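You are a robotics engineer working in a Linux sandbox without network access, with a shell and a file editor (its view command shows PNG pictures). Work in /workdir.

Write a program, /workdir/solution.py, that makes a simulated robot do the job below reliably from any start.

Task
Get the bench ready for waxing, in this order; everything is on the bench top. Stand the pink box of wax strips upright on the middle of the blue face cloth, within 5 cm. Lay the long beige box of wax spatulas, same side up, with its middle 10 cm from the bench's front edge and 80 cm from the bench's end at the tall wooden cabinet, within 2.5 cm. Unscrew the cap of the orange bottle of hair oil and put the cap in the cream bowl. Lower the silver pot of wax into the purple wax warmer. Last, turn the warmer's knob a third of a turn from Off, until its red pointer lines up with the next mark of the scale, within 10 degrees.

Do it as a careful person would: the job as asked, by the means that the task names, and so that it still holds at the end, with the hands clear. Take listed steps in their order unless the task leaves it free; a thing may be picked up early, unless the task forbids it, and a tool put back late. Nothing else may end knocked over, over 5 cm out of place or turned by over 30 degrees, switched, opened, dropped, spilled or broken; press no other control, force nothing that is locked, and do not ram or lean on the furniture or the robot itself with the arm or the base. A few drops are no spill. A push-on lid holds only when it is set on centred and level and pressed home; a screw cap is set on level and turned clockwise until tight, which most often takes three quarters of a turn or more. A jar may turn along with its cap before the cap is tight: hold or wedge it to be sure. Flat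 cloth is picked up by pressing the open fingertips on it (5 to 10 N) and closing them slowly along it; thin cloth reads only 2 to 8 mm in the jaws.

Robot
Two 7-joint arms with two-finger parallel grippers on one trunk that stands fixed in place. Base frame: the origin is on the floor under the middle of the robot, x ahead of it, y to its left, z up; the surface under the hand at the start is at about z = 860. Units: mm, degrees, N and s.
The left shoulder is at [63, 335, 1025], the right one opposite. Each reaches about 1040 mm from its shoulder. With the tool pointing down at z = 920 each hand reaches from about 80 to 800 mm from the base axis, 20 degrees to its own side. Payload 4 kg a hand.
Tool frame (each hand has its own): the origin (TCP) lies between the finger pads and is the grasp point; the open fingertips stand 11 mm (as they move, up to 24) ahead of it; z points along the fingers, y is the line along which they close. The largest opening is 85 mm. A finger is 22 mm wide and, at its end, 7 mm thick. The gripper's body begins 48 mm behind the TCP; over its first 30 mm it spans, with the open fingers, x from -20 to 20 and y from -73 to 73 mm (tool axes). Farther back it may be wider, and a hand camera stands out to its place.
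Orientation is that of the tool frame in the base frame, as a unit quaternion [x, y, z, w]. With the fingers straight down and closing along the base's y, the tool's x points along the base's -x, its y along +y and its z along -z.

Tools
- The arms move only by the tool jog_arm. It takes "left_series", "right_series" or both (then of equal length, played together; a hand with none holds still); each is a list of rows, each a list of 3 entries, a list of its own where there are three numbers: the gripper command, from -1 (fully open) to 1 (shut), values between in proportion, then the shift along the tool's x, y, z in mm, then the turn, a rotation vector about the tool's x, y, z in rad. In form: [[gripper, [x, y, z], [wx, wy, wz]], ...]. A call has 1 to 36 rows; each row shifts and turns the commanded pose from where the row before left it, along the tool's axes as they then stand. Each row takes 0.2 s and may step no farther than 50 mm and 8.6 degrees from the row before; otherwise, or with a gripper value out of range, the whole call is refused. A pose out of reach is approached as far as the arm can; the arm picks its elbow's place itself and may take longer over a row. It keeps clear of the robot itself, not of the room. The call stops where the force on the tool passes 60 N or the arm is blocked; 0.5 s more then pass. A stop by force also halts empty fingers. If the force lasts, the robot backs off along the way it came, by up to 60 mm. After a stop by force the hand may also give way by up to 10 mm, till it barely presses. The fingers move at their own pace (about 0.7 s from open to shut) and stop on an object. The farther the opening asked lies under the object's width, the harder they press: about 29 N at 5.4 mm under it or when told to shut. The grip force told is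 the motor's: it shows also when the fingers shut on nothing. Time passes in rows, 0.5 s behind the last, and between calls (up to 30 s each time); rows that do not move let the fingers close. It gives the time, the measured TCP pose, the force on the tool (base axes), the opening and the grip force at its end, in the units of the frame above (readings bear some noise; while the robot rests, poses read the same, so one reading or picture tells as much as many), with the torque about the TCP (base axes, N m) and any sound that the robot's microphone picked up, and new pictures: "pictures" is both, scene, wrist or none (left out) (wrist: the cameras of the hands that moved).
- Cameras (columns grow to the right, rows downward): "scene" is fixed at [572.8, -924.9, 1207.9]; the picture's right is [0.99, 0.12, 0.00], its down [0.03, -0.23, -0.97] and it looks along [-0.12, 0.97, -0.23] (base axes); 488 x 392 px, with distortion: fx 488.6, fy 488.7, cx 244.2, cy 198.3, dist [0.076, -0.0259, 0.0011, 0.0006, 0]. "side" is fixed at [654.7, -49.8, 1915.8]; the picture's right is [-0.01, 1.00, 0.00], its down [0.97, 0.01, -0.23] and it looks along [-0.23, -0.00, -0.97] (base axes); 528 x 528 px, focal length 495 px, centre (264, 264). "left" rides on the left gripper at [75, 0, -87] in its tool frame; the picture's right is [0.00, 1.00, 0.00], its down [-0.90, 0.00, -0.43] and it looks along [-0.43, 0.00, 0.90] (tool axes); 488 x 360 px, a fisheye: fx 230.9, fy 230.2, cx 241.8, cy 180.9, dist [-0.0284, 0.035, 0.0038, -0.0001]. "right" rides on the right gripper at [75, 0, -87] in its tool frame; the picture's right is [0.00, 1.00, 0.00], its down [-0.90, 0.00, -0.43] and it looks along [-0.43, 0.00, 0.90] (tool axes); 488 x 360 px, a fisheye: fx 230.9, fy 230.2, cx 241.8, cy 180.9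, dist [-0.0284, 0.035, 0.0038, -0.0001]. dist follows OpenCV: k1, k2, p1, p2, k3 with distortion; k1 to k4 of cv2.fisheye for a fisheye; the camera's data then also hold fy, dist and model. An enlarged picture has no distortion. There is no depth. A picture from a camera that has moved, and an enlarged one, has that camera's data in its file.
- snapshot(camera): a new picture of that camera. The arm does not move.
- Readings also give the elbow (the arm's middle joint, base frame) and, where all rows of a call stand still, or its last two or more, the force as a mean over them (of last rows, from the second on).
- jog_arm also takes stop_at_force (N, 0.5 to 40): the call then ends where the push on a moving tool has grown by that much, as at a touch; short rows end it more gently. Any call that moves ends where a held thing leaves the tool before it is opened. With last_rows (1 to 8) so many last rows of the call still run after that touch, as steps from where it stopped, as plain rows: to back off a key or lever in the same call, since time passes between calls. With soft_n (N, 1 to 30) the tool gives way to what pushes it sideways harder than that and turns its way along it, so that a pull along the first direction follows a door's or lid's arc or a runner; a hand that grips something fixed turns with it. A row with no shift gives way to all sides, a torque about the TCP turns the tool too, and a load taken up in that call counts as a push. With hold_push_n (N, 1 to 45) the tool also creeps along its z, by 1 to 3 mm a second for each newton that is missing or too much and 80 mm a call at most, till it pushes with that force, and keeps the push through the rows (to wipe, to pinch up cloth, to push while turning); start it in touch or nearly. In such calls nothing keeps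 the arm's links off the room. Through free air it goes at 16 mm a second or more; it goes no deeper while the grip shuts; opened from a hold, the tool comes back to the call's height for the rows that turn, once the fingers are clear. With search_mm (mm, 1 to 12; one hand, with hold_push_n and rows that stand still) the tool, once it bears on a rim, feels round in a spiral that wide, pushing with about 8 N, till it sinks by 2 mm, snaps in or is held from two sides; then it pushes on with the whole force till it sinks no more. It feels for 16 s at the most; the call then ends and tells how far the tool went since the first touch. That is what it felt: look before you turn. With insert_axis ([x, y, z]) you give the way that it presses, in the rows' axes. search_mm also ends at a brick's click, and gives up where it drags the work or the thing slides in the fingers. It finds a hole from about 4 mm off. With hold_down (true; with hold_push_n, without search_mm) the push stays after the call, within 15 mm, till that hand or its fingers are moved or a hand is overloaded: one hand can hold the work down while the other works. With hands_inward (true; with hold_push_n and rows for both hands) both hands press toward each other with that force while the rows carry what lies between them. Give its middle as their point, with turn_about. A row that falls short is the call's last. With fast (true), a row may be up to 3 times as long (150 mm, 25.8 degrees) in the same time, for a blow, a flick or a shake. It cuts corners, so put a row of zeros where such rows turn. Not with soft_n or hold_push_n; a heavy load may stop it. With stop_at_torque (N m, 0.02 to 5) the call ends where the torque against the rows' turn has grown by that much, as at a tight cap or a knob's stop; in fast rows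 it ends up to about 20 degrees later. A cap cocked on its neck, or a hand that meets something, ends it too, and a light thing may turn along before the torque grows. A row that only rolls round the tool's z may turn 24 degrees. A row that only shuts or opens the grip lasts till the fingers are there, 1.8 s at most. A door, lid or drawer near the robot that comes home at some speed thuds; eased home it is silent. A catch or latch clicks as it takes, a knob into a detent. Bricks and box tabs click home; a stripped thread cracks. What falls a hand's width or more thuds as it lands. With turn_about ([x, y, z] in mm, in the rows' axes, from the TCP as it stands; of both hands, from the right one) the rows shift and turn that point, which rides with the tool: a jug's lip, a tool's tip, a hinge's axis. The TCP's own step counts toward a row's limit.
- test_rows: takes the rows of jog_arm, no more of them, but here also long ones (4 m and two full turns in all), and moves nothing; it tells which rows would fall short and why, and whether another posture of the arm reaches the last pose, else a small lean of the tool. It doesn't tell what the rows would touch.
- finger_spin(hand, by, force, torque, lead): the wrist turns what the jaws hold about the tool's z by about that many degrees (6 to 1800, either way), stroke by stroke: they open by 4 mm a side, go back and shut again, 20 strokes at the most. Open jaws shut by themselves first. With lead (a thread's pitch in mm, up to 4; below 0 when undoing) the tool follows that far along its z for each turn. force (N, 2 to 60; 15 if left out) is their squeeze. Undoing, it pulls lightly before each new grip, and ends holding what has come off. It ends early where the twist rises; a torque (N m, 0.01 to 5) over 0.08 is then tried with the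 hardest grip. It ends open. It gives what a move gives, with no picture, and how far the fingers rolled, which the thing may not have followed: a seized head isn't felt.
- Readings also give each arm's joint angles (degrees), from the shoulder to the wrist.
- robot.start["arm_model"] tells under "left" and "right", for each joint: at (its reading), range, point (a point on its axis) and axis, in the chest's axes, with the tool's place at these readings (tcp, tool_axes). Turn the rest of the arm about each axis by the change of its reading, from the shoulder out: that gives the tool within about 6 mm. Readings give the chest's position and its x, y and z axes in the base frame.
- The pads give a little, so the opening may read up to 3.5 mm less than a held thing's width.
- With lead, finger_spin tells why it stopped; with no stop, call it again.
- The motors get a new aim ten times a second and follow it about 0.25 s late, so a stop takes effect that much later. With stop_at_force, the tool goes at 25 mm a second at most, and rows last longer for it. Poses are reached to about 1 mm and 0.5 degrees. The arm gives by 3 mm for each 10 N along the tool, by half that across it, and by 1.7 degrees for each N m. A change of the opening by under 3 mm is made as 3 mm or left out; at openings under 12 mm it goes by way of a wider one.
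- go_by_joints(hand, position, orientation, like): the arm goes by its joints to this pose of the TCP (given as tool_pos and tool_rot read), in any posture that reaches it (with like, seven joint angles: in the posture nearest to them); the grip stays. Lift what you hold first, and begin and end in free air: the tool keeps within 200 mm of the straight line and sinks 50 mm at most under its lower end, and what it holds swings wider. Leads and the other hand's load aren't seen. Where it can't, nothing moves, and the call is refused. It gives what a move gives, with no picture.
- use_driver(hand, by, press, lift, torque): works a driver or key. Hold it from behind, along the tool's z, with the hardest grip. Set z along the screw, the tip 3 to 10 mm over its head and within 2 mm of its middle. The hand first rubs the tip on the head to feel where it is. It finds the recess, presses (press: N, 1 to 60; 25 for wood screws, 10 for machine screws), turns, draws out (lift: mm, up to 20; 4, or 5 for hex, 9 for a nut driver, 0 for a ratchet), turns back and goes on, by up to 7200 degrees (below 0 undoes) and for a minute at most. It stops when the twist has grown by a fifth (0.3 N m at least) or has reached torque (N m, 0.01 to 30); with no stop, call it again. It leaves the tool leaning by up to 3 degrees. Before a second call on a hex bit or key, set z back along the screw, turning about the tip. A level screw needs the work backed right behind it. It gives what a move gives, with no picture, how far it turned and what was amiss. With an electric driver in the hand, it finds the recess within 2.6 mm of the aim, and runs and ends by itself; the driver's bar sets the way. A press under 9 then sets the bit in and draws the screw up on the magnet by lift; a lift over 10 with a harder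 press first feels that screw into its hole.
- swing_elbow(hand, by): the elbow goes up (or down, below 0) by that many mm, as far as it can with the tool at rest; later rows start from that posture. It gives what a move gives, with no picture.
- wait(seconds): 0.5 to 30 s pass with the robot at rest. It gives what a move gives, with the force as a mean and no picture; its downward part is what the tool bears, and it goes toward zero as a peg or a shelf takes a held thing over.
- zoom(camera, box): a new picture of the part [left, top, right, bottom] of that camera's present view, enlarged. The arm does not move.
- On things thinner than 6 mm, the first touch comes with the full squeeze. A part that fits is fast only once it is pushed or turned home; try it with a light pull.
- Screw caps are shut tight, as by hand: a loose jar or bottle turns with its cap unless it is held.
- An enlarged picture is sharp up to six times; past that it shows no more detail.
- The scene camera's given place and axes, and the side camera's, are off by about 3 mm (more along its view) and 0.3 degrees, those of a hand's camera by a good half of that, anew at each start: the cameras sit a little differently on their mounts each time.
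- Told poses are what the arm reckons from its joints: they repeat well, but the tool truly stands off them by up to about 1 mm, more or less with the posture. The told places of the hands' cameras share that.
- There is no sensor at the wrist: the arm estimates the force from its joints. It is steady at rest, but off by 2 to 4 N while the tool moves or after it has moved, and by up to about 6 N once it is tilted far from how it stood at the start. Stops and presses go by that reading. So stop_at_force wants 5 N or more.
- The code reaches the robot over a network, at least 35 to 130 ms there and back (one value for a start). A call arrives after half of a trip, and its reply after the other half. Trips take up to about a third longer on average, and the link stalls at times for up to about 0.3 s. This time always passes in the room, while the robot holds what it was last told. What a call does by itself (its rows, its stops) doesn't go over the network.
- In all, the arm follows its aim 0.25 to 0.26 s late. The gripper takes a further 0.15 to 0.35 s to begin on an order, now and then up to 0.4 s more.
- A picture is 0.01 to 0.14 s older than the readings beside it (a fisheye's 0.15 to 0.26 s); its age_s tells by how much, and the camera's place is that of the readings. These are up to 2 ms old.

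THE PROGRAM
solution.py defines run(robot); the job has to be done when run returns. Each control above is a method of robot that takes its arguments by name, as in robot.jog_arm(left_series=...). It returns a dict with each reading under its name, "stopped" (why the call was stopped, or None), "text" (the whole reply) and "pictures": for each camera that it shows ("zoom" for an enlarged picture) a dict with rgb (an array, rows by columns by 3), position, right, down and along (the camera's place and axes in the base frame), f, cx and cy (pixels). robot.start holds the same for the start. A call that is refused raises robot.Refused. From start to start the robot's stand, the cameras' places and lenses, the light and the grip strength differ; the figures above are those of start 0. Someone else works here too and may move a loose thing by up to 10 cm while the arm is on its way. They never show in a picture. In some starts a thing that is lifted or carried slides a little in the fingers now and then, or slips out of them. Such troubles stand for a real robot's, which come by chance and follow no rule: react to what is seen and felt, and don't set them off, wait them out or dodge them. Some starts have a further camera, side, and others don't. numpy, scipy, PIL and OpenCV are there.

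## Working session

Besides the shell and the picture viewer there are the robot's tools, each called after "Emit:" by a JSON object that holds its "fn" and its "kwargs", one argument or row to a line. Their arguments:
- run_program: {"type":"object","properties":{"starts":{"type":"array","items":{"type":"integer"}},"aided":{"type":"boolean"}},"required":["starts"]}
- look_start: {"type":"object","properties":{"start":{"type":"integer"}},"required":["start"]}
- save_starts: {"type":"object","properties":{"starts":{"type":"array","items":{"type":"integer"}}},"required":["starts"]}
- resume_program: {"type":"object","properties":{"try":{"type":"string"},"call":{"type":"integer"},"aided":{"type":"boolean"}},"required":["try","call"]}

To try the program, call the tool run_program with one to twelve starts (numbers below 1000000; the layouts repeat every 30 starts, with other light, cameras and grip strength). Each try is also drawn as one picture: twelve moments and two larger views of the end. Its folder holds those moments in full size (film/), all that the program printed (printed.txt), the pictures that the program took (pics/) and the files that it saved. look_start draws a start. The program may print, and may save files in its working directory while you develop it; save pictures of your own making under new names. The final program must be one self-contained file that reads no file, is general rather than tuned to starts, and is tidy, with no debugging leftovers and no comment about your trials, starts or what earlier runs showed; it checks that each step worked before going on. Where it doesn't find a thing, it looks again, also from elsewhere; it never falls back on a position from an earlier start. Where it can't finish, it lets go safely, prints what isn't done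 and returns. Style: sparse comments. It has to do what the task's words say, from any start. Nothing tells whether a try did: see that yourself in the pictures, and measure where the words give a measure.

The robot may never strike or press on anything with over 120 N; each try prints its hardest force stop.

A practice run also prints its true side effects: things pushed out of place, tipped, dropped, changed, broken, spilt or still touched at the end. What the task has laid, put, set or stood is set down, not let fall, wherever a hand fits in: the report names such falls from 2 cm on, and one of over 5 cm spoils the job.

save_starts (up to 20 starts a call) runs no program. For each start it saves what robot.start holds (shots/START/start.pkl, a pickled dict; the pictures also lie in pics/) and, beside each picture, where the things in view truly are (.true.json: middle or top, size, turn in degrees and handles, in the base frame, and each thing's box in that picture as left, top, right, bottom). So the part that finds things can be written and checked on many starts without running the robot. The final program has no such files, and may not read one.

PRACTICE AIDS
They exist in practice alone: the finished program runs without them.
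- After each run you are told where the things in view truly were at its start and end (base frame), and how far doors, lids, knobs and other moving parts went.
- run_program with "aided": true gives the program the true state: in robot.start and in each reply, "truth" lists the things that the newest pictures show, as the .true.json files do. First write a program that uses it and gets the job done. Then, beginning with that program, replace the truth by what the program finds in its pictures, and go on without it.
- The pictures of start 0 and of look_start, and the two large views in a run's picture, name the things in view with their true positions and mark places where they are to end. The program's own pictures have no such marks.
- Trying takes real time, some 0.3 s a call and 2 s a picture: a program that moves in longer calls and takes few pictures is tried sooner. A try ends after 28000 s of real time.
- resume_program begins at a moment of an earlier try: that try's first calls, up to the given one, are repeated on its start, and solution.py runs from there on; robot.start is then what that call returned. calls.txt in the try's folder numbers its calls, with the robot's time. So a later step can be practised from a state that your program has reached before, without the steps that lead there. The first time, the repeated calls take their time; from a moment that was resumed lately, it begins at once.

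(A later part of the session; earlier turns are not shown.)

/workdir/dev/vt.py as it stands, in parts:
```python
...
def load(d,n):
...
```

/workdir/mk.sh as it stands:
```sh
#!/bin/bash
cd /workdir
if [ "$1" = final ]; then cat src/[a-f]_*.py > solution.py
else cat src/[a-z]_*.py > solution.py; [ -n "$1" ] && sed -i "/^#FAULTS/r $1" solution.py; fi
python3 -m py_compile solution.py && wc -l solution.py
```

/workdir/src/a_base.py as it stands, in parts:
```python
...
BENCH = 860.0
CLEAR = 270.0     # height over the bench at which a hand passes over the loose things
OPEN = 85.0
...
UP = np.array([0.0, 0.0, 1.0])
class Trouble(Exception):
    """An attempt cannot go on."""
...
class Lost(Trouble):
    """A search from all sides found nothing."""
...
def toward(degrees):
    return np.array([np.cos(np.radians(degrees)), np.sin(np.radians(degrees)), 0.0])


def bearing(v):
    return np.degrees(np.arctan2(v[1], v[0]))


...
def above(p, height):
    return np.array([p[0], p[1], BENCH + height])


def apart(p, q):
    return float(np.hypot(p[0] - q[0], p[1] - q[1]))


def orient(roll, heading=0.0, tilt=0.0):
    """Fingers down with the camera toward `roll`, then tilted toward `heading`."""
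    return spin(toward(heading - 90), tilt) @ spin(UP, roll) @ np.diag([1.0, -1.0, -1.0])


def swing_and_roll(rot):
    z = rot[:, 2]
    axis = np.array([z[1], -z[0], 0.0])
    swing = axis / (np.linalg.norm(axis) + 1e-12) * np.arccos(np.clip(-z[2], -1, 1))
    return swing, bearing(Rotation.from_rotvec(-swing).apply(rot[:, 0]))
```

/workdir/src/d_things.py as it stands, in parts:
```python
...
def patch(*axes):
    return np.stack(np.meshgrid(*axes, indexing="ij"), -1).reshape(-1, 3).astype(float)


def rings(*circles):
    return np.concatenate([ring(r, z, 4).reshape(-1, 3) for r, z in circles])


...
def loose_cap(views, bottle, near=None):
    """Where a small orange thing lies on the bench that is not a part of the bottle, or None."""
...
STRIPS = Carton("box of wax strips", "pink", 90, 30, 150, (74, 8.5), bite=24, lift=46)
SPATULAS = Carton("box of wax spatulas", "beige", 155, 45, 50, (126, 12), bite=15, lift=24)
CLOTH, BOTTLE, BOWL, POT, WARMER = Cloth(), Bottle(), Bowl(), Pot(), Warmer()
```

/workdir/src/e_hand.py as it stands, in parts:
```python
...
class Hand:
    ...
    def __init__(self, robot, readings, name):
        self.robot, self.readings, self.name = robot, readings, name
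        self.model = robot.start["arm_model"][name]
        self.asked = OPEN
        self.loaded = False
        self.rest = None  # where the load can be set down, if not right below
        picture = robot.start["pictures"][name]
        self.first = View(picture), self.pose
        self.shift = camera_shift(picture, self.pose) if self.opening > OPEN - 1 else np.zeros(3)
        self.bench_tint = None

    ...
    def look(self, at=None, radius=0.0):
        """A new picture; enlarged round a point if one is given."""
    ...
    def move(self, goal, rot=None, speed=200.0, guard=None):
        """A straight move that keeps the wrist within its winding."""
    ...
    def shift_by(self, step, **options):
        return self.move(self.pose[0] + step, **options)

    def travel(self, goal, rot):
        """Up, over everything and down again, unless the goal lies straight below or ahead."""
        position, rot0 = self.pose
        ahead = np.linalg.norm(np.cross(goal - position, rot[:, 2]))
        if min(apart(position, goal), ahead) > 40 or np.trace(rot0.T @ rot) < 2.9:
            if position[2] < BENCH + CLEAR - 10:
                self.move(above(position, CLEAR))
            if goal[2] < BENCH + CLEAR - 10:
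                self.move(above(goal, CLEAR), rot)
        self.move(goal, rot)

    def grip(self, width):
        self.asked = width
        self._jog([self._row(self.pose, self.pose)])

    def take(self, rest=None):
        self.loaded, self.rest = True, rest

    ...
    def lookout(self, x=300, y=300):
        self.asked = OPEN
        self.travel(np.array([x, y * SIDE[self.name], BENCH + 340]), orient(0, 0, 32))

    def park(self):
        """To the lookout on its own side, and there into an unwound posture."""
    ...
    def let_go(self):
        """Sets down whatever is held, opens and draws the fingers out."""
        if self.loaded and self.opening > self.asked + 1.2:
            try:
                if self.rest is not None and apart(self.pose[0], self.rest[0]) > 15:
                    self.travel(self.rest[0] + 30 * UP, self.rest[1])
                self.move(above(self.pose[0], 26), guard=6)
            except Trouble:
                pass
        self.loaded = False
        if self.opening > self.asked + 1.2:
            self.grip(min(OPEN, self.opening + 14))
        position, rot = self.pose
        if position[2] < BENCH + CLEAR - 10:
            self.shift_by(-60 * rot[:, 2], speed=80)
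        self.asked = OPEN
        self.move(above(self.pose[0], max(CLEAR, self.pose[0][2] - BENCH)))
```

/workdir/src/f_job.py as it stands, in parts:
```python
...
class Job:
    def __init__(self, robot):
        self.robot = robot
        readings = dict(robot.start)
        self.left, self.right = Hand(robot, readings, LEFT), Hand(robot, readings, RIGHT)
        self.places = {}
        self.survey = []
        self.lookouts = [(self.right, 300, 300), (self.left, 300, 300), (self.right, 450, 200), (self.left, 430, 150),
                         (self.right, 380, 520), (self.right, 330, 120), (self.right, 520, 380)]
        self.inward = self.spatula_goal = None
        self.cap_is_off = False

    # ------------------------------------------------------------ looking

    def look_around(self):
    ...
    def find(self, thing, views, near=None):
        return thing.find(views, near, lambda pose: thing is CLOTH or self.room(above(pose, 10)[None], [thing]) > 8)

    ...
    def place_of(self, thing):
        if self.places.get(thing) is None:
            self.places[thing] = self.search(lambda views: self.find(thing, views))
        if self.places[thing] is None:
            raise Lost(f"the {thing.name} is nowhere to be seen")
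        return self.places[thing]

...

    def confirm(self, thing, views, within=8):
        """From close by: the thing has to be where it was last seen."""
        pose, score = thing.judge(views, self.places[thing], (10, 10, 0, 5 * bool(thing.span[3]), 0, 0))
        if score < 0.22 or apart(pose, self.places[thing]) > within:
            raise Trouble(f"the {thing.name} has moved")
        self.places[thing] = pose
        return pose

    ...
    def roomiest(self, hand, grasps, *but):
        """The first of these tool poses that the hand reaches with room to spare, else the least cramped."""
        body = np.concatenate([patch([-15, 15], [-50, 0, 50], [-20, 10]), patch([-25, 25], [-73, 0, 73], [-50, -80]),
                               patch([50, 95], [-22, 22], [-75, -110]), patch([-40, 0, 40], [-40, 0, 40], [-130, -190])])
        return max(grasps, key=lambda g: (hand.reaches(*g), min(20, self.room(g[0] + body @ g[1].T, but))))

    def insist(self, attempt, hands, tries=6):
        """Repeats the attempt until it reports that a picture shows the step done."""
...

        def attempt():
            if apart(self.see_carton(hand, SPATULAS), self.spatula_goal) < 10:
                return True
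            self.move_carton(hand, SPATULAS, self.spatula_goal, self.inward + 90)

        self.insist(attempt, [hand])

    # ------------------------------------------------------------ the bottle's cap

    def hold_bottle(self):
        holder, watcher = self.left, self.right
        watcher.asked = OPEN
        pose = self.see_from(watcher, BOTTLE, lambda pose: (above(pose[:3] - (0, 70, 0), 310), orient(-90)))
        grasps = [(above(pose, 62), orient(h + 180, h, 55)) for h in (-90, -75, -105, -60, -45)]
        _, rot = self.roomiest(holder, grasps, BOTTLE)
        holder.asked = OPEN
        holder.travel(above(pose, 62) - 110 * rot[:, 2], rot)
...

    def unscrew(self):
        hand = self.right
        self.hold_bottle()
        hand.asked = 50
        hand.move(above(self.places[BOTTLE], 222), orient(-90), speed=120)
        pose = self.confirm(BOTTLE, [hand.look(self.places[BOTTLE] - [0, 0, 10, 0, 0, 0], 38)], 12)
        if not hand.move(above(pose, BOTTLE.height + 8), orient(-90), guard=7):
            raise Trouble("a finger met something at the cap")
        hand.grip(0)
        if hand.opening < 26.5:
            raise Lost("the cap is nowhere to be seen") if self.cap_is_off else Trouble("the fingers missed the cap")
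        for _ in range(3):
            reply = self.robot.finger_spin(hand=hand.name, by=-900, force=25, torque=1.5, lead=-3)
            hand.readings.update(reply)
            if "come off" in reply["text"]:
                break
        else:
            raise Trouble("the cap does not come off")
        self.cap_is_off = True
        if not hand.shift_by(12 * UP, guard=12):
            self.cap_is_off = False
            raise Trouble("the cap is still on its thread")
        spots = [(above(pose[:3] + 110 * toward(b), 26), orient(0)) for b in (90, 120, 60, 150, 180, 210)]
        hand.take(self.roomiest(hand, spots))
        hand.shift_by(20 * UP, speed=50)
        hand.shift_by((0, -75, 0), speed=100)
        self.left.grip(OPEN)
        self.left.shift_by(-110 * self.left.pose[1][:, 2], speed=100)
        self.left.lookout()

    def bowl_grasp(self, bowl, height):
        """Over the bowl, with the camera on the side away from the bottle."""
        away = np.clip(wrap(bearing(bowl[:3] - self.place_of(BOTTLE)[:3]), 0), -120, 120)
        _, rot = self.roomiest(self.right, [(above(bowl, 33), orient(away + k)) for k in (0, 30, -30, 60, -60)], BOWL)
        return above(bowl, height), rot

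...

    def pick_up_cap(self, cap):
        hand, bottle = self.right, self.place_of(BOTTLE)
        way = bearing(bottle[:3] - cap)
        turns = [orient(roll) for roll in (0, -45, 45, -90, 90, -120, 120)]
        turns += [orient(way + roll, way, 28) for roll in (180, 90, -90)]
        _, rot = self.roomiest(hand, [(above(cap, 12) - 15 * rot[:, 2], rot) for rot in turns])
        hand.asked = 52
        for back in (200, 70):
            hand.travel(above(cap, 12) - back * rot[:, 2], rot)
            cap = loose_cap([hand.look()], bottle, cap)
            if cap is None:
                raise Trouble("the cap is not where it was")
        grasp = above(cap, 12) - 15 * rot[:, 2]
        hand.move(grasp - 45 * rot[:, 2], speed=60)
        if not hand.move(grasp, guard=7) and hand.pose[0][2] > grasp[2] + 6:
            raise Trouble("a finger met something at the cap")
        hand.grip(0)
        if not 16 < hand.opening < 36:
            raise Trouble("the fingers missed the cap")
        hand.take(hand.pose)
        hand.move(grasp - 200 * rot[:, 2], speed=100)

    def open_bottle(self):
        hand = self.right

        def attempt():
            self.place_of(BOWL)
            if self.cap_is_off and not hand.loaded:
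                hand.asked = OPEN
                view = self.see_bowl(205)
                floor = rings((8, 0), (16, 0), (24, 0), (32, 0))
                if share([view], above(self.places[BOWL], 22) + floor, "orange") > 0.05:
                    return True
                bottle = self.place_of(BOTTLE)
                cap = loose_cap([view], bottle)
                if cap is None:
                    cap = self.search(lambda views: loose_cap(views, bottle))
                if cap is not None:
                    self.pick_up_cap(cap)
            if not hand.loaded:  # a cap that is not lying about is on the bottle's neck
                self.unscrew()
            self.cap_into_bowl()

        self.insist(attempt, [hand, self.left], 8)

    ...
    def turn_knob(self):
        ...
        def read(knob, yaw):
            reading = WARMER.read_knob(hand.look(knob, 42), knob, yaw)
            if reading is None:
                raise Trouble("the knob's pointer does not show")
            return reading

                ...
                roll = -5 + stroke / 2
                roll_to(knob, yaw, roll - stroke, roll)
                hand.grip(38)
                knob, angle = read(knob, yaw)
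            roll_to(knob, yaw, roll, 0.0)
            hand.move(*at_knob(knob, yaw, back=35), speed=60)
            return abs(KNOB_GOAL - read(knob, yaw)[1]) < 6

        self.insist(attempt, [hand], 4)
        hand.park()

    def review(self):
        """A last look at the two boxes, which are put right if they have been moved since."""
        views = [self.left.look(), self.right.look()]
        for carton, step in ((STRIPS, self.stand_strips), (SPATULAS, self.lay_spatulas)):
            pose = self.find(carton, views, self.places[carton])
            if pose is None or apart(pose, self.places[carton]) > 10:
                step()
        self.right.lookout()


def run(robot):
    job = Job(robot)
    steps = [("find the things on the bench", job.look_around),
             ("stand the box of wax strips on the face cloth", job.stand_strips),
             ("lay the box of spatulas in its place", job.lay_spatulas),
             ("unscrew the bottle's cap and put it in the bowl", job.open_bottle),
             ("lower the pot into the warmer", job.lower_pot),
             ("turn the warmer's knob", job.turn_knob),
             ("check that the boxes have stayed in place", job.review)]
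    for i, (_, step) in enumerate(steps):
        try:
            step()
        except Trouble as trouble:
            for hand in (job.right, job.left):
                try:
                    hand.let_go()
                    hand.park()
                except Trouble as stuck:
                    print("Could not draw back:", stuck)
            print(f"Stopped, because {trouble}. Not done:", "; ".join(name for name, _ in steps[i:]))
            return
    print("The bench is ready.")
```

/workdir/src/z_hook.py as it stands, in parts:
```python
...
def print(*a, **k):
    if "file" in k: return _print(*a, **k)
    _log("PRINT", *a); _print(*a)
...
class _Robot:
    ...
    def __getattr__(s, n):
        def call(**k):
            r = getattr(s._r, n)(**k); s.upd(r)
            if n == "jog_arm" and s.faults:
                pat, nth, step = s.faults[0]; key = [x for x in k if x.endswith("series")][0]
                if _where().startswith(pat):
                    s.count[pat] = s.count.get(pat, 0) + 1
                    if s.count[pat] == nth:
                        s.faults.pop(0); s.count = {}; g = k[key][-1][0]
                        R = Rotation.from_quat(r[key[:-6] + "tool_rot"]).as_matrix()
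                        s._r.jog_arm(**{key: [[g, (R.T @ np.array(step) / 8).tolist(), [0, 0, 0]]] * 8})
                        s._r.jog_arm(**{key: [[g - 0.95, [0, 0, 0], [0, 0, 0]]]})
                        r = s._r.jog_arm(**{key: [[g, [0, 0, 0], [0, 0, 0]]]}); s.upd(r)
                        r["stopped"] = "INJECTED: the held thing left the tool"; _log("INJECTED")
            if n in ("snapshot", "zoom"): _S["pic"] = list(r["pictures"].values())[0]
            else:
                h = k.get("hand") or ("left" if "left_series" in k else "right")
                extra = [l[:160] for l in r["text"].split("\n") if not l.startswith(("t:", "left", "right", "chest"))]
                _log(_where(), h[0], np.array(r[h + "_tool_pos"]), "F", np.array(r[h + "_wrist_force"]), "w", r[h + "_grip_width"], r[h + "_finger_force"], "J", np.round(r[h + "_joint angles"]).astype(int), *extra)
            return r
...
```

```bash
cd /workdir && cp -r src src_bak_011 && python3 - <<'E'
p='src/e_hand.py'; s=open(p).read()
def rep(a,b):
    global s
    assert s.count(a)==1,(s.count(a),a); s=s.replace(a,b)
rep('''            if position[2] < BENCH + CLEAR - 10:
                self.move(above(position, CLEAR))
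            if goal[2]''','''            if position[2] < BENCH + CLEAR - 10:
                self.rise()
            if goal[2]''')
rep('''    def travel(self, goal, rot):''','''    def rise(self):
        position = self.pose[0]
        try:
            self.move(above(position, max(CLEAR, position[2] - BENCH)))
        except Cramped:
            if self.pose[0][2] < BENCH + CLEAR - 60:
                raise

    def travel(self, goal, rot):''')
rep('''            self.grip(min(OPEN, self.opening + 14))
''','''            self.grip(OPEN if self.opening > 33 else self.opening + 14)
''')
rep('''        self.asked = OPEN
        self.move(above(self.pose[0], max(CLEAR, self.pose[0][2] - BENCH)))
''','''        self.asked = OPEN
        self.rise()
''')
rep('''        if position[2] < BENCH + CLEAR - 10:
            self.shift_by(-60 * rot[:, 2], speed=80)''','''        if position[2] < BENCH + CLEAR - 80:
            self.shift_by(-60 * rot[:, 2], speed=80)''')
open(p,'w').write(s)

p='src/f_job.py'; s=open(p).read()
rep('''        self.cap_is_off = False

''','''        self.cap_is_off = False
        self.cap_grasps_tried = []

''')
rep('''    def confirm(self, thing, views, within=8):''','''    def confirm(self, thing, views, within=8, rise=0):''')
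rep('''(10, 10, 0, 5 * bool''','''(10, 10, rise, 5 * bool''')
rep('''        body = np.concatenate([patch([-15, 15], [-50, 0, 50], [-20, 10]), patch([-25, 25], [-73, 0, 73], [-50, -80]),
                               patch([50, 95], [-22, 22], [-75, -110]), patch([-40, 0, 40], [-40, 0, 40], [-130, -190])])
''','''        reach = hand.asked / 2 + 8
        body = np.concatenate([patch([-15, 15], [-reach, 0, reach], [-20, 10]),
                               patch([-25, 25], np.linspace(-73, 73, 5), [-50, -80]),
                               patch([50, 95], [-22, 22], [-75, -110]), rings((46, -90), (46, -130), (50, -190))])
''')
a=s.index("    def unscrew(self):"); b=s.index("    def bowl_grasp(")
s=s[:a]+'''    def take_cap(self):
        hand, bottle = self.right, self.places[BOTTLE]
        hand.asked = 50
        views = []
        for roll in (0, -90):
            hand.move(above(bottle, 222), orient(roll), speed=120)
            views.append(hand.look(bottle[:3] - 10 * UP, 38))
        bottle = self.confirm(BOTTLE, views, 12, rise=6)
        if not hand.move(above(bottle, BOTTLE.height + 8), orient(-90), guard=7):
            raise Trouble("a finger met something at the cap")
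        hand.grip(0)
        if hand.opening < 26.5:
            raise Lost("the cap is nowhere to be seen") if self.cap_is_off else Trouble("the fingers missed the cap")

    def unscrew(self):
        hand = self.right
        self.hold_bottle()
        self.take_cap()
        for _ in range(3):
            if not self.cap_is_off:
                reply = self.robot.finger_spin(hand=hand.name, by=-900, force=25, torque=1.5, lead=-3)
                hand.readings.update(reply)
                self.cap_is_off = "come off" in reply["text"]
            if "nothing" in str(hand.readings["stopped"]):
                raise Trouble("the fingers lost the cap")
            position = hand.pose[0]
            if self.cap_is_off and hand.shift_by(12 * UP, guard=12):
                break
            if self.cap_is_off:
                hand.move(position, speed=25)
                self.cap_is_off = False
        else:
            raise Trouble("the cap does not come off")
        spots = [(above(position + 110 * toward(b), 26), orient(0)) for b in (90, 120, 60, 150, 180, 210)]
        hand.take(self.roomiest(hand, spots))
        hand.shift_by(20 * UP, speed=50)
        hand.move(*self.bowl_grasp(self.places[BOWL], 205), speed=120)
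        self.left.grip(OPEN)
        self.left.shift_by(-110 * self.left.pose[1][:, 2], speed=100)
        self.left.lookout()

'''+s[b:]
a=s.index("    def pick_up_cap(self, cap):"); b=s.index("    def open_bottle(")
s=s[:a]+'''    def pick_up_cap(self, cap):
        hand, bottle = self.right, self.place_of(BOTTLE)
        way = bearing(bottle[:3] - cap)
        turns = [orient(roll) for roll in (0, -45, 45, -90, 90, -120, 120)]
        turns += [orient(way + roll, way, tilt) for tilt in (12, 20, 28) for roll in (180, 150, -150, 90, -90)]
        turns = [rot for rot in turns if not any(np.allclose(rot, old, atol=0.1) for old in self.cap_grasps_tried)]
        hand.asked = 48
        _, rot = self.roomiest(hand, [(cap - 15 * rot[:, 2], rot) for rot in turns])
        self.cap_grasps_tried.append(rot)
        upright = orient(swing_and_roll(rot)[1])
        hand.travel(above(cap - 170 * rot[:, 2], CLEAR), upright)
        for back in (170, 70):
            hand.move(cap - back * rot[:, 2], rot, speed=120)
            known, cap = cap, loose_cap([hand.look()], bottle, cap)
            if cap is None or apart(cap, known) > 20:
                raise Trouble("the cap is not where it was")
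        grasp = cap - 15 * rot[:, 2]
        if not hand.move(grasp, guard=7) and hand.pose[0][2] > grasp[2] + 6:
            raise Trouble("a finger met something at the cap")
        hand.grip(0)
        if not 16 < hand.opening < 36:
            raise Trouble("the fingers missed the cap")
        hand.take(hand.pose)
        hand.move(grasp - 130 * rot[:, 2], speed=100)
        hand.move(above(grasp - 200 * rot[:, 2], 215), upright, speed=100)

'''+s[b:]
rep('''        self.insist(attempt, [hand], 4)
        hand.park()
''','''        self.insist(attempt, [hand], 4)
        hand.let_go()
''')
a=s.index("    def review(self):"); b=s.index("\ndef run(robot)")
review='''    def review(self):
        """Another look at the two boxes, which are put right if they have been moved since."""
        self.right.park()
        views = [self.left.look(), self.right.look()]
        for carton, step in ((STRIPS, self.stand_strips), (SPATULAS, self.lay_spatulas)):
            pose = self.find(carton, views, self.places[carton])
            if pose is None or apart(pose, self.places[carton]) > 10:
                step()

'''
s=s[:a].rstrip()+"\n\n"+s[b:]
rep('''    # ------------------------------------------------------------ the bottle's cap
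''',review+'''    # ------------------------------------------------------------ the bottle's cap
''')
rep('''             ("turn the warmer's knob", job.turn_knob),
             ("check that the boxes have stayed in place", job.review)]''','''             ("check that the boxes have stayed in place", job.review),
             ("turn the warmer's knob", job.turn_knob)]''')
open(p,'w').write(s)
E
grep -n "stopped" runs/010_start20/calls.txt | head -5; sed -n 1,12p runs/010_start20/calls.txt | cut -c1-200; python3 - <<'E'
import pickle
S=pickle.load(open('/workdir/shots/0/start.pkl','rb')); print(S.keys())
E
```

```text
1 6.4 s jog_arm
2 7.6 s jog_arm
3 13.8 s jog_arm
4 15.1 s jog_arm
5 15.2 s snapshot
6 15.3 s snapshot
7 17.0 s jog_arm
8 17.1 s snapshot
9 19.2 s jog_arm
10 40.7 s jog_arm
11 40.8 s snapshot
12 43.4 s jog_arm
dict_keys(['stopped', 'text', 't', 'left_tool_pos', 'left_tool_rot', 'left_wrist_force', 'left_wrist_torque', 'left_grip_width', 'left_finger_force', 'left_joint angles', 'left_elbow', 'right_tool_pos', 'right_tool_rot', 'right_wrist_force', 'right_wrist_torque', 'right_grip_width', 'right_finger_force', 'right_joint angles', 'right_elbow', 'chest position', 'chest axes', 'pictures', 'arm_model'])
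```

```bash
cd /workdir && python3 - <<'E'
p='src/f_job.py'; s=open(p).read()
a='''            if "nothing" in str(hand.readings["stopped"]):
'''
assert a in s
s=s.replace(a,'''            if hand.opening < 20:
''')
open(p,'w').write(s)
E
cat > dev/faults2.py <<'E'
_FAULTS = {20: [("unscrew<attempt", 1, (0, 0, 0))], 21: [("unscrew<attempt", 2, (-8, -58, -60))], 22: [("unscrew<attempt", 2, (60, 0, -30))],
           23: [("unscrew<attempt", 2, (50, -50, -60))], 24: [("unscrew<attempt", 2, (8, -8, 0))], 26: [("unscrew<attempt", 3, (0, 0, 0))]}
E
sed -i 's/            if n == "jog_arm" and s.faults:/            if n == "jog_arm" and s.faults:/' src/z_hook.py; ./mk.sh dev/faults2.py; sed -n '/def take_cap/,/def bowl_grasp/p' solution.py
```

```text
1431 solution.py
    def take_cap(self):
        hand, bottle = self.right, self.places[BOTTLE]
        hand.asked = 50
        views = []
        for roll in (0, -90):
            hand.move(above(bottle, 222), orient(roll), speed=120)
            views.append(hand.look(bottle[:3] - 10 * UP, 38))
        bottle = self.confirm(BOTTLE, views, 12, rise=6)
        if not hand.move(above(bottle, BOTTLE.height + 8), orient(-90), guard=7):
            raise Trouble("a finger met something at the cap")
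        hand.grip(0)
        if hand.opening < 26.5:
            raise Lost("the cap is nowhere to be seen") if self.cap_is_off else Trouble("the fingers missed the cap")

    def unscrew(self):
        hand = self.right
        self.hold_bottle()
        self.take_cap()
        for _ in range(3):
            if not self.cap_is_off:
                reply = self.robot.finger_spin(hand=hand.name, by=-900, force=25, torque=1.5, lead=-3)
                hand.readings.update(reply)
                self.cap_is_off = "come off" in reply["text"]
            if hand.opening < 20:
                raise Trouble("the fingers lost the cap")
            position = hand.pose[0]
            if self.cap_is_off and hand.shift_by(12 * UP, guard=12):
                break
            if self.cap_is_off:
                hand.move(position, speed=25)
                self.cap_is_off = False
        else:
            raise Trouble("the cap does not come off")
        spots = [(above(position + 110 * toward(b), 26), orient(0)) for b in (90, 120, 60, 150, 180, 210)]
        hand.take(self.roomiest(hand, spots))
        hand.shift_by(20 * UP, speed=50)
        hand.move(*self.bowl_grasp(self.places[BOWL], 205), speed=120)
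        self.left.grip(OPEN)
        self.left.shift_by(-110 * self.left.pose[1][:, 2], speed=100)
        self.left.lookout()

    def bowl_grasp(self, bowl, height):
```

Emit:
{"fn": "run_program", "kwargs": {
  "starts": [20,21,22,23,24,26],
  "aided": true
}}

```text
start 20: the program ran to its end; ended at 418 s after 233 calls; force stops 0; side effects: none; picture: runs/011_start20/film.png
truly, at the start (base frame, mm): wax strips box middle [390.0, 120.0, 935.0], turned -90.0 degrees; face cloth middle [411.0, 399.0, 863.0], its own corners [[256.0, 558.0, 863.0], [253.0, 255.0, 863.0], [557.0, 247.0, 863.0], [559.0, 549.0, 866.0]], 100% lying open; wax spatulas box middle [430.0, -70.0, 885.0], turned -90.0 degrees; grooming bench front top [395.0, -420.0, 860.0], turned -90.0 degrees; hair oil bottle middle [530.0, -270.0, 940.0], turned -90.0 degrees; wax pot middle [582.0, 50.0, 889.0], turned -90.0 degrees; wax warmer top [850.0, 10.0, 920.0], turned -90.0 degrees; wax warmer dial middle [757.0, 10.0, 895.0], turned to 0.0 degrees (shut 0.0, open 240.0); hair oil bottle cap middle [530.0, -270.0, 1015.0], turned -90.0 degrees; lather bowl middle [500.0, -400.0, 883.0], turned -90.0 degrees; heated hair roller middle [650.0, -450.0, 891.0], turned -90.0 degrees; hair piece middle [622.0, 237.0, 863.0], its own corners [[585.0, 358.0, 863.0], [591.0, 117.0, 863.0], [651.0, 116.0, 864.0], [646.0, 357.0, 863.0]], 100% lying open; eye serum bottle cap middle [600.0, 400.0, 945.0], turned -90.0 degrees
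truly, at the end (base frame, mm): wax strips box middle [409.0, 404.0, 940.0], turned -91.0 degrees; face cloth middle [411.0, 399.0, 863.0], its own corners [[256.0, 558.0, 863.0], [253.0, 255.0, 863.0], [557.0, 247.0, 863.0], [559.0, 549.0, 866.0]], 100% lying open; wax spatulas box middle [370.0, -252.0, 885.0], turned -90.0 degrees; grooming bench front top [395.0, -420.0, 860.0], turned -90.0 degrees; hair oil bottle middle [531.0, -270.0, 940.0], turned -90.0 degrees; wax pot middle [836.0, 12.0, 949.0], turned -86.0 degrees; wax warmer top [850.0, 10.0, 920.0], turned -91.0 degrees; wax warmer dial middle [757.0, 11.0, 895.0], turned to 119.9 degrees (shut 0.0, open 240.0); steam nozzle middle [838.0, 190.0, 1079.0], turned to -0.0 degrees (shut 0.0, open 40.0); wax warmer middle [847.0, 10.0, 911.0], turned -91.0 degrees; steamer water tank middle [778.0, 189.0, 927.0], turned -90.0 degrees; face steamer switch middle [870.0, 138.0, 925.0], turned to -8.0 degrees (shut -8.0, open 8.0); heated hair roller middle [880.0, -140.0, 938.0], turned -90.0 degrees; face steamer middle [835.0, 190.0, 957.0], turned -90.0 degrees; roller set lid middle [849.0, -225.0, 971.0], turned to -0.0 degrees (shut 0.0, open 85.0); heated hair roller middle [880.0, -182.0, 938.0], turned -90.0 degrees
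truly, parts that move: wax warmer dial turns from 0 (shut) to 240 (open) degrees: 0 at the start, 0 to 119.9 on the way, 119.9 at the end; beauty fridge door turns from 0 (shut) to 110 (open) degrees: 0 at the start, 0 to 0 on the way, 0 at the end; face roller stone turns from 0 (shut) to 360 (open) degrees: 7.1 at the start, 7 to 7.1 on the way, 7 at the end; beauty fridge switch turns from -8 (shut) to 8 (open) degrees: -8 at the start, -8 to -8 on the way, -8 at the end; roller set switch turns from -8 (shut) to 8 (open) degrees: -8 at the start, -8 to -8 on the way, -8 at the end; left glasses arm turns from 0 (shut) to 88 (open) degrees: -0 at the start, -0 to -0 on the way, -0 at the end; right glasses arm turns from 0 (shut) to 88 (open) degrees: -0 at the start, -0 to -0 on the way, -0 at the end; make-up mirror head turns from 0 (shut) to 180 (open) degrees: 12 at the start, 12 to 12 on the way, 12 at the end
Trying again: it slipped out of the fingers
Trying again: it slipped out of the fingers
The bench is ready.

start 21: the program ran to its end; ended at 411 s after 244 calls; force stops 0; side effects: hair oil/cap tipped; picture: runs/011_start21/film.png
truly, at the start (base frame, mm): wax strips box middle [390.0, 170.0, 935.0], turned -90.0 degrees; face cloth middle [411.0, 449.0, 863.0], its own corners [[256.0, 608.0, 863.0], [253.0, 305.0, 863.0], [557.0, 297.0, 863.0], [559.0, 599.0, 866.0]], 100% lying open; wax spatulas box middle [430.0, -20.0, 885.0], turned -90.0 degrees; grooming bench front top [395.0, -370.0, 860.0], turned -90.0 degrees; hair oil bottle middle [530.0, -220.0, 940.0], turned -90.0 degrees; wax pot middle [582.0, 100.0, 889.0], turned -90.0 degrees; wax warmer top [850.0, 60.0, 920.0], turned -90.0 degrees; wax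 warmer dial middle [757.0, 60.0, 895.0], turned to 0.0 degrees (shut 0.0, open 240.0); hair oil bottle cap middle [530.0, -220.0, 1015.0], turned -90.0 degrees; lather bowl middle [500.0, -350.0, 883.0], turned -90.0 degrees; hair piece middle [622.0, 287.0, 863.0], its own corners [[585.0, 408.0, 863.0], [591.0, 167.0, 863.0], [651.0, 166.0, 864.0], [646.0, 407.0, 863.0]], 100% lying open
truly, at the end (base frame, mm): wax strips box middle [411.0, 451.0, 940.0], turned -90.0 degrees; face cloth middle [411.0, 449.0, 863.0], its own corners [[256.0, 608.0, 863.0], [253.0, 305.0, 863.0], [557.0, 297.0, 863.0], [559.0, 599.0, 866.0]], 100% lying open; wax spatulas box middle [370.0, -206.0, 885.0], turned -90.0 degrees; grooming bench front top [395.0, -370.0, 860.0], turned -90.0 degrees; hair oil bottle middle [530.0, -220.0, 940.0], turned -90.0 degrees; wax pot middle [588.0, 100.0, 889.0], turned -98.0 degrees; wax warmer top [850.0, 60.0, 920.0], turned -90.0 degrees; wax warmer dial middle [757.0, 60.0, 895.0], turned to 0.0 degrees (shut 0.0, open 240.0); lather bowl middle [500.0, -350.0, 883.0], turned -90.0 degrees; hair oil bottle cap middle [500.0, -356.0, 874.0], turned -85.0 degrees; eye serum bottle cap middle [600.0, 450.0, 945.0], turned -90.0 degrees
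truly, parts that move: wax warmer dial turns from 0 (shut) to 240 (open) degrees: 0 at the start, 0 to 0 on the way, 0 at the end; beauty fridge door turns from 0 (shut) to 110 (open) degrees: 0 at the start, 0 to 0 on the way, 0 at the end; face roller stone turns from 0 (shut) to 360 (open) degrees: 7.1 at the start, 7.1 to 7.1 on the way, 7.1 at the end; beauty fridge switch turns from -8 (shut) to 8 (open) degrees: -8 at the start, -8 to -8 on the way, -8 at the end; roller set switch turns from -8 (shut) to 8 (open) degrees: -8 at the start, -8 to -8 on the way, -8 at the end; left glasses arm turns from 0 (shut) to 88 (open) degrees: -0 at the start, -0 to -0 on the way, -0 at the end; right glasses arm turns from 0 (shut) to 88 (open) degrees: -0 at the start, -0 to -0 on the way, -0 at the end; make-up mirror head turns from 0 (shut) to 180 (open) degrees: 12 at the start, 12 to 12 on the way, 12 at the end
Trying again: it slipped out of the fingers
Trying again: the pot did not seat
Trying again: the pot slid in the fingers
Trying again: the pot slid in the fingers
Trying again: the pot slid in the fingers
Trying again: the pot slid in the fingers
Trying again: the pot slid in the fingers
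Stopped, because the pot slid in the fingers. Not done: lower the pot into the warmer; check that the boxes have stayed in place; turn the warmer's knob

start 22: the program ran to its end; ended at 301 s after 155 calls; force stops 0; side effects: none; picture: runs/011_start22/film.png
truly, at the start (base frame, mm): wax strips box middle [390.0, 120.0, 935.0], turned -90.0 degrees; face cloth middle [411.0, 399.0, 863.0], its own corners [[256.0, 558.0, 863.0], [253.0, 255.0, 863.0], [557.0, 247.0, 863.0], [559.0, 549.0, 866.0]], 100% lying open; wax spatulas box middle [430.0, -70.0, 885.0], turned -90.0 degrees; grooming bench front top [395.0, -420.0, 860.0], turned -90.0 degrees; hair oil bottle middle [530.0, -270.0, 940.0], turned -90.0 degrees; wax pot middle [582.0, 50.0, 889.0], turned -90.0 degrees; wax warmer top [850.0, 10.0, 920.0], turned -90.0 degrees; wax warmer dial middle [757.0, 10.0, 895.0], turned to 0.0 degrees (shut 0.0, open 240.0); hair oil bottle cap middle [530.0, -270.0, 1015.0], turned -90.0 degrees; lather bowl middle [500.0, -400.0, 883.0], turned -90.0 degrees; heated hair roller middle [650.0, -450.0, 891.0], turned -90.0 degrees; hair piece middle [622.0, 237.0, 863.0], its own corners [[585.0, 358.0, 863.0], [591.0, 117.0, 863.0], [651.0, 116.0, 864.0], [646.0, 357.0, 863.0]], 100% lying open; eye serum bottle cap middle [600.0, 400.0, 945.0], turned -90.0 degrees
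truly, at the end (base frame, mm): wax strips box middle [410.0, 399.0, 940.0], turned -90.0 degrees; face cloth middle [411.0, 399.0, 863.0], its own corners [[256.0, 558.0, 863.0], [253.0, 255.0, 863.0], [557.0, 247.0, 863.0], [559.0, 549.0, 866.0]], 100% lying open; wax spatulas box middle [371.0, -256.0, 885.0], turned -90.0 degrees; grooming bench front top [395.0, -420.0, 860.0], turned -90.0 degrees; hair oil bottle middle [531.0, -270.0, 940.0], turned -90.0 degrees; wax pot middle [582.0, 50.0, 889.0], turned -90.0 degrees; wax warmer top [850.0, 10.0, 920.0], turned -90.0 degrees; wax warmer dial middle [757.0, 10.0, 895.0], turned to 0.0 degrees (shut 0.0, open 240.0); lather bowl middle [500.0, -400.0, 883.0], turned -90.0 degrees; eye serum bottle cap middle [600.0, 400.0, 945.0], turned -90.0 degrees; eye serum bottle middle [600.0, 400.0, 905.0], turned -90.0 degrees; hair oil bottle cap middle [591.0, -271.0, 870.0], turned -149.0 degrees
truly, parts that move: wax warmer dial turns from 0 (shut) to 240 (open) degrees: 0 at the start, 0 to 0 on the way, 0 at the end; beauty fridge door turns from 0 (shut) to 110 (open) degrees: 0 at the start, 0 to 0 on the way, 0 at the end; face roller stone turns from 0 (shut) to 360 (open) degrees: 7.1 at the start, 7 to 7.1 on the way, 7 at the end; left top bench drawer slides from 0 (shut) to 360 (open) mm: 0 at the start, 0 to 0 on the way, 0 at the end; beauty fridge switch turns from -8 (shut) to 8 (open) degrees: -8 at the start, -8 to -8 on the way, -8 at the end; roller set switch turns from -8 (shut) to 8 (open) degrees: -8 at the start, -8 to -8 on the way, -8 at the end; middle top bench drawer slides from 0 (shut) to 360 (open) mm: 0 at the start, 0 to 0 on the way, 0 at the end; make-up mirror head turns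 from 0 (shut) to 180 (open) degrees: 12 at the start, 12 to 12 on the way, 12 at the end
Trying again: it slipped out of the fingers
Trying again: the right arm fell short
Trying again: the right arm fell short
Trying again: the right arm fell short
Trying again: the right arm fell short
Trying again: the right arm fell short
Trying again: the right arm fell short
Trying again: the cap is not where it was
Stopped, because the right arm fell short. Not done: unscrew the bottle's cap and put it in the bowl; lower the pot into the warmer; check that the boxes have stayed in place; turn the warmer's knob

start 23: the program ran to its end; ended at 216 s after 104 calls; force stops 0; side effects: hair oil/cap tipped; picture: runs/011_start23/film.png
truly, at the start (base frame, mm): wax strips box middle [390.0, 170.0, 935.0], turned -90.0 degrees; face cloth middle [411.0, 449.0, 863.0], its own corners [[256.0, 608.0, 863.0], [253.0, 305.0, 863.0], [557.0, 297.0, 863.0], [559.0, 599.0, 866.0]], 100% lying open; wax spatulas box middle [430.0, -20.0, 885.0], turned -90.0 degrees; grooming bench front top [395.0, -370.0, 860.0], turned -90.0 degrees; hair oil bottle middle [530.0, -220.0, 940.0], turned -90.0 degrees; wax pot middle [582.0, 100.0, 889.0], turned -90.0 degrees; wax warmer top [850.0, 60.0, 920.0], turned -90.0 degrees; wax warmer dial middle [757.0, 60.0, 895.0], turned to 0.0 degrees (shut 0.0, open 240.0); hair oil bottle cap middle [530.0, -220.0, 1015.0], turned -90.0 degrees; lather bowl middle [500.0, -350.0, 883.0], turned -90.0 degrees; heated hair roller middle [650.0, -400.0, 891.0], turned -90.0 degrees; hair piece middle [622.0, 287.0, 863.0], its own corners [[585.0, 408.0, 863.0], [591.0, 167.0, 863.0], [651.0, 166.0, 864.0], [646.0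, 407.0, 863.0]], 100% lying open
truly, at the end (base frame, mm): wax strips box middle [409.0, 451.0, 940.0], turned -90.0 degrees; face cloth middle [411.0, 449.0, 863.0], its own corners [[256.0, 608.0, 863.0], [253.0, 305.0, 863.0], [557.0, 297.0, 863.0], [559.0, 599.0, 866.0]], 100% lying open; wax spatulas box middle [371.0, -205.0, 885.0], turned -90.0 degrees; grooming bench front top [395.0, -370.0, 860.0], turned -90.0 degrees; hair oil bottle middle [530.0, -220.0, 940.0], turned -90.0 degrees; wax pot middle [582.0, 100.0, 889.0], turned -90.0 degrees; wax warmer top [850.0, 60.0, 920.0], turned -90.0 degrees; wax warmer dial middle [757.0, 60.0, 895.0], turned to 0.0 degrees (shut 0.0, open 240.0); heated hair roller middle [650.0, -400.0, 891.0], turned -90.0 degrees; hair oil bottle cap middle [559.0, -242.0, 870.0], turned -128.0 degrees; lather bowl middle [500.0, -350.0, 883.0], turned -90.0 degrees; roller set switch middle [771.0, -263.0, 883.0], turned to -8.0 degrees (shut -8.0, open 8.0); make-up mirror head middle [850.0, -425.0, 1088.0], turned to 12.0 degrees (shut 0.0, open 180.0); roller set lid middle [849.0, -175.0, 971.0], turned to -0.0 degrees (shut 0.0, open 85.0); make-up mirror light button middle [801.0, -425.0, 886.0], slid to -0.0 (shut 0.0, open 3.0); heated hair roller middle [880.0, -258.0, 938.0], turned -90.0 degrees
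truly, parts that move: wax warmer dial turns from 0 (shut) to 240 (open) degrees: 0 at the start, 0 to 0 on the way, 0 at the end; beauty fridge door turns from 0 (shut) to 110 (open) degrees: 0 at the start, 0 to 0 on the way, 0 at the end; face roller stone turns from 0 (shut) to 360 (open) degrees: 7.1 at the start, 7.1 to 7.1 on the way, 7.1 at the end; left top bench drawer slides from 0 (shut) to 360 (open) mm: 0 at the start, 0 to 0 on the way, 0 at the end; beauty fridge switch turns from -8 (shut) to 8 (open) degrees: -8 at the start, -8 to -8 on the way, -8 at the end; roller set switch turns from -8 (shut) to 8 (open) degrees: -8 at the start, -8 to -8 on the way, -8 at the end; middle top bench drawer slides from 0 (shut) to 360 (open) mm: 0 at the start, 0 to 0 on the way, 0 at the end; roller set lid turns from 0 (shut) to 85 (open) degrees: -0 at the start, -0 to -0 on the way, -0 at the end
Trying again: the box of wax spatulas has moved
Trying again: it slipped out of the fingers
Trying again: the right arm fell short
Could not draw back: the right arm fell short
Stopped, because the right arm fell short. Not done: unscrew the bottle's cap and put it in the bowl; lower the pot into the warmer; check that the boxes have stayed in place; turn the warmer's knob

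start 24: the program ran to its end; ended at 305 s after 145 calls; force stops 0; side effects: hair oil/cap tipped; picture: runs/011_start24/film.png
truly, at the start (base frame, mm): wax strips box middle [390.0, 120.0, 935.0], turned -90.0 degrees; face cloth middle [411.0, 399.0, 863.0], its own corners [[256.0, 558.0, 863.0], [253.0, 255.0, 863.0], [557.0, 247.0, 863.0], [559.0, 549.0, 866.0]], 100% lying open; wax spatulas box middle [430.0, -70.0, 885.0], turned -90.0 degrees; grooming bench front top [395.0, -420.0, 860.0], turned -90.0 degrees; hair oil bottle middle [530.0, -270.0, 940.0], turned -90.0 degrees; wax pot middle [582.0, 50.0, 889.0], turned -90.0 degrees; wax warmer top [850.0, 10.0, 920.0], turned -90.0 degrees; wax warmer dial middle [757.0, 10.0, 895.0], turned to 0.0 degrees (shut 0.0, open 240.0); hair oil bottle cap middle [530.0, -270.0, 1015.0], turned -90.0 degrees; lather bowl middle [500.0, -400.0, 883.0], turned -90.0 degrees; heated hair roller middle [650.0, -450.0, 891.0], turned -90.0 degrees; hair piece middle [622.0, 237.0, 863.0], its own corners [[585.0, 358.0, 863.0], [591.0, 117.0, 863.0], [651.0, 116.0, 864.0], [646.0, 357.0, 863.0]], 100% lying open
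truly, at the end (base frame, mm): wax strips box middle [412.0, 399.0, 940.0], turned -91.0 degrees; face cloth middle [411.0, 399.0, 863.0], its own corners [[256.0, 558.0, 863.0], [253.0, 255.0, 863.0], [557.0, 247.0, 863.0], [559.0, 549.0, 866.0]], 100% lying open; wax spatulas box middle [368.0, -255.0, 885.0], turned -90.0 degrees; grooming bench front top [395.0, -420.0, 860.0], turned -90.0 degrees; hair oil bottle middle [530.0, -270.0, 940.0], turned -90.0 degrees; wax pot middle [582.0, 50.0, 889.0], turned -90.0 degrees; wax warmer top [850.0, 10.0, 920.0], turned -90.0 degrees; wax warmer dial middle [757.0, 10.0, 895.0], turned to 0.0 degrees (shut 0.0, open 240.0); lather bowl middle [500.0, -400.0, 883.0], turned -90.0 degrees; eye serum bottle cap middle [600.0, 400.0, 945.0], turned -90.0 degrees; eye serum bottle middle [600.0, 400.0, 905.0], turned -90.0 degrees
truly, parts that move: wax warmer dial turns from 0 (shut) to 240 (open) degrees: 0 at the start, 0 to 0 on the way, 0 at the end; beauty fridge door turns from 0 (shut) to 110 (open) degrees: 0 at the start, 0 to 0 on the way, 0 at the end; face roller stone turns from 0 (shut) to 360 (open) degrees: 7.1 at the start, 7.1 to 7.1 on the way, 7.1 at the end; beauty fridge switch turns from -8 (shut) to 8 (open) degrees: -8 at the start, -8 to -8 on the way, -8 at the end; roller set switch turns from -8 (shut) to 8 (open) degrees: -8 at the start, -8 to -8 on the way, -8 at the end; make-up mirror head turns from 0 (shut) to 180 (open) degrees: 12 at the start, 12 to 12 on the way, 12 at the end; roller set lid turns from 0 (shut) to 85 (open) degrees: -0 at the start, -0 to -0 on the way, -0 at the end; make-up mirror light button slides from 0 (shut) to 3 (open) mm: -0 at the start, -0 to -0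 on the way, -0 at the end
Trying again: it slipped out of the fingers
Trying again: the right arm fell short
Trying again: the right arm fell short
Trying again: the right arm fell short
Trying again: the right arm fell short
Trying again: the right arm fell short
Trying again: the right arm fell short
Trying again: the right arm fell short
Stopped, because the right arm fell short. Not done: unscrew the bottle's cap and put it in the bowl; lower the pot into the warmer; check that the boxes have stayed in place; turn the warmer's knob

start 26: the program ran to its end; ended at 268 s after 147 calls; force stops 0; side effects: hair oil/cap tipped; picture: runs/011_start26/film.png
truly, at the start (base frame, mm): wax strips box middle [390.0, 120.0, 935.0], turned -90.0 degrees; face cloth middle [411.0, 399.0, 863.0], its own corners [[256.0, 558.0, 863.0], [253.0, 255.0, 863.0], [557.0, 247.0, 863.0], [559.0, 549.0, 866.0]], 100% lying open; wax spatulas box middle [430.0, -70.0, 885.0], turned -90.0 degrees; grooming bench front top [395.0, -420.0, 860.0], turned -90.0 degrees; hair oil bottle middle [530.0, -270.0, 940.0], turned -90.0 degrees; wax pot middle [582.0, 50.0, 889.0], turned -90.0 degrees; wax warmer top [850.0, 10.0, 920.0], turned -90.0 degrees; wax warmer dial middle [757.0, 10.0, 895.0], turned to 0.0 degrees (shut 0.0, open 240.0); hair oil bottle cap middle [530.0, -270.0, 1015.0], turned -90.0 degrees; hair piece middle [622.0, 237.0, 863.0], its own corners [[585.0, 358.0, 863.0], [591.0, 117.0, 863.0], [651.0, 116.0, 864.0], [646.0, 357.0, 863.0]], 100% lying open; lather bowl middle [500.0, -400.0, 883.0], turned -90.0 degrees; eye serum bottle cap middle [600.0, 400.0, 945.0], turned -90.0 degrees
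truly, at the end (base frame, mm): wax strips box middle [410.0, 401.0, 940.0], turned -90.0 degrees; face cloth middle [411.0, 399.0, 863.0], its own corners [[256.0, 558.0, 863.0], [253.0, 255.0, 863.0], [557.0, 247.0, 863.0], [559.0, 549.0, 866.0]], 100% lying open; wax spatulas box middle [371.0, -252.0, 885.0], turned -90.0 degrees; grooming bench front top [395.0, -420.0, 860.0], turned -90.0 degrees; hair oil bottle middle [530.0, -270.0, 940.0], turned -90.0 degrees; wax pot middle [831.0, 7.0, 949.0], turned -82.0 degrees; wax warmer top [850.0, 10.0, 920.0], turned -90.0 degrees; wax warmer dial middle [756.0, 10.0, 895.0], turned to 117.0 degrees (shut 0.0, open 240.0); steam nozzle middle [838.0, 190.0, 1079.0], turned to -0.0 degrees (shut 0.0, open 40.0); wax warmer middle [847.0, 10.0, 911.0], turned -90.0 degrees; steamer water tank middle [778.0, 189.0, 927.0], turned -90.0 degrees; face steamer switch middle [870.0, 138.0, 925.0], turned to -8.0 degrees (shut -8.0, open 8.0); heated hair roller middle [880.0, -140.0, 938.0], turned -90.0 degrees; face steamer middle [835.0, 190.0, 957.0], turned -90.0 degrees; roller set lid middle [849.0, -225.0, 971.0], turned to -0.0 degrees (shut 0.0, open 85.0); heated hair roller middle [880.0, -182.0, 938.0], turned -90.0 degrees
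truly, parts that move: wax warmer dial turns from 0 (shut) to 240 (open) degrees: 0 at the start, 0 to 117 on the way, 117 at the end; beauty fridge door turns from 0 (shut) to 110 (open) degrees: 0 at the start, 0 to 0 on the way, 0 at the end; face roller stone turns from 0 (shut) to 360 (open) degrees: 7.1 at the start, 7 to 7.1 on the way, 7 at the end; left top bench drawer slides from 0 (shut) to 360 (open) mm: 0 at the start, 0 to 0 on the way, 0 at the end; beauty fridge switch turns from -8 (shut) to 8 (open) degrees: -8 at the start, -8 to -8 on the way, -8 at the end; roller set switch turns from -8 (shut) to 8 (open) degrees: -8 at the start, -8 to -8 on the way, -8 at the end; middle top bench drawer slides from 0 (shut) to 360 (open) mm: 0 at the start, 0 to 0 on the way, 0 at the end; left glasses arm turns from 0 (shut) to 88 (open) degrees: -0 at the start, -0 to -0 on the way, -0 at the end
Trying again: it slipped out of the fingers
The bench is ready.
```

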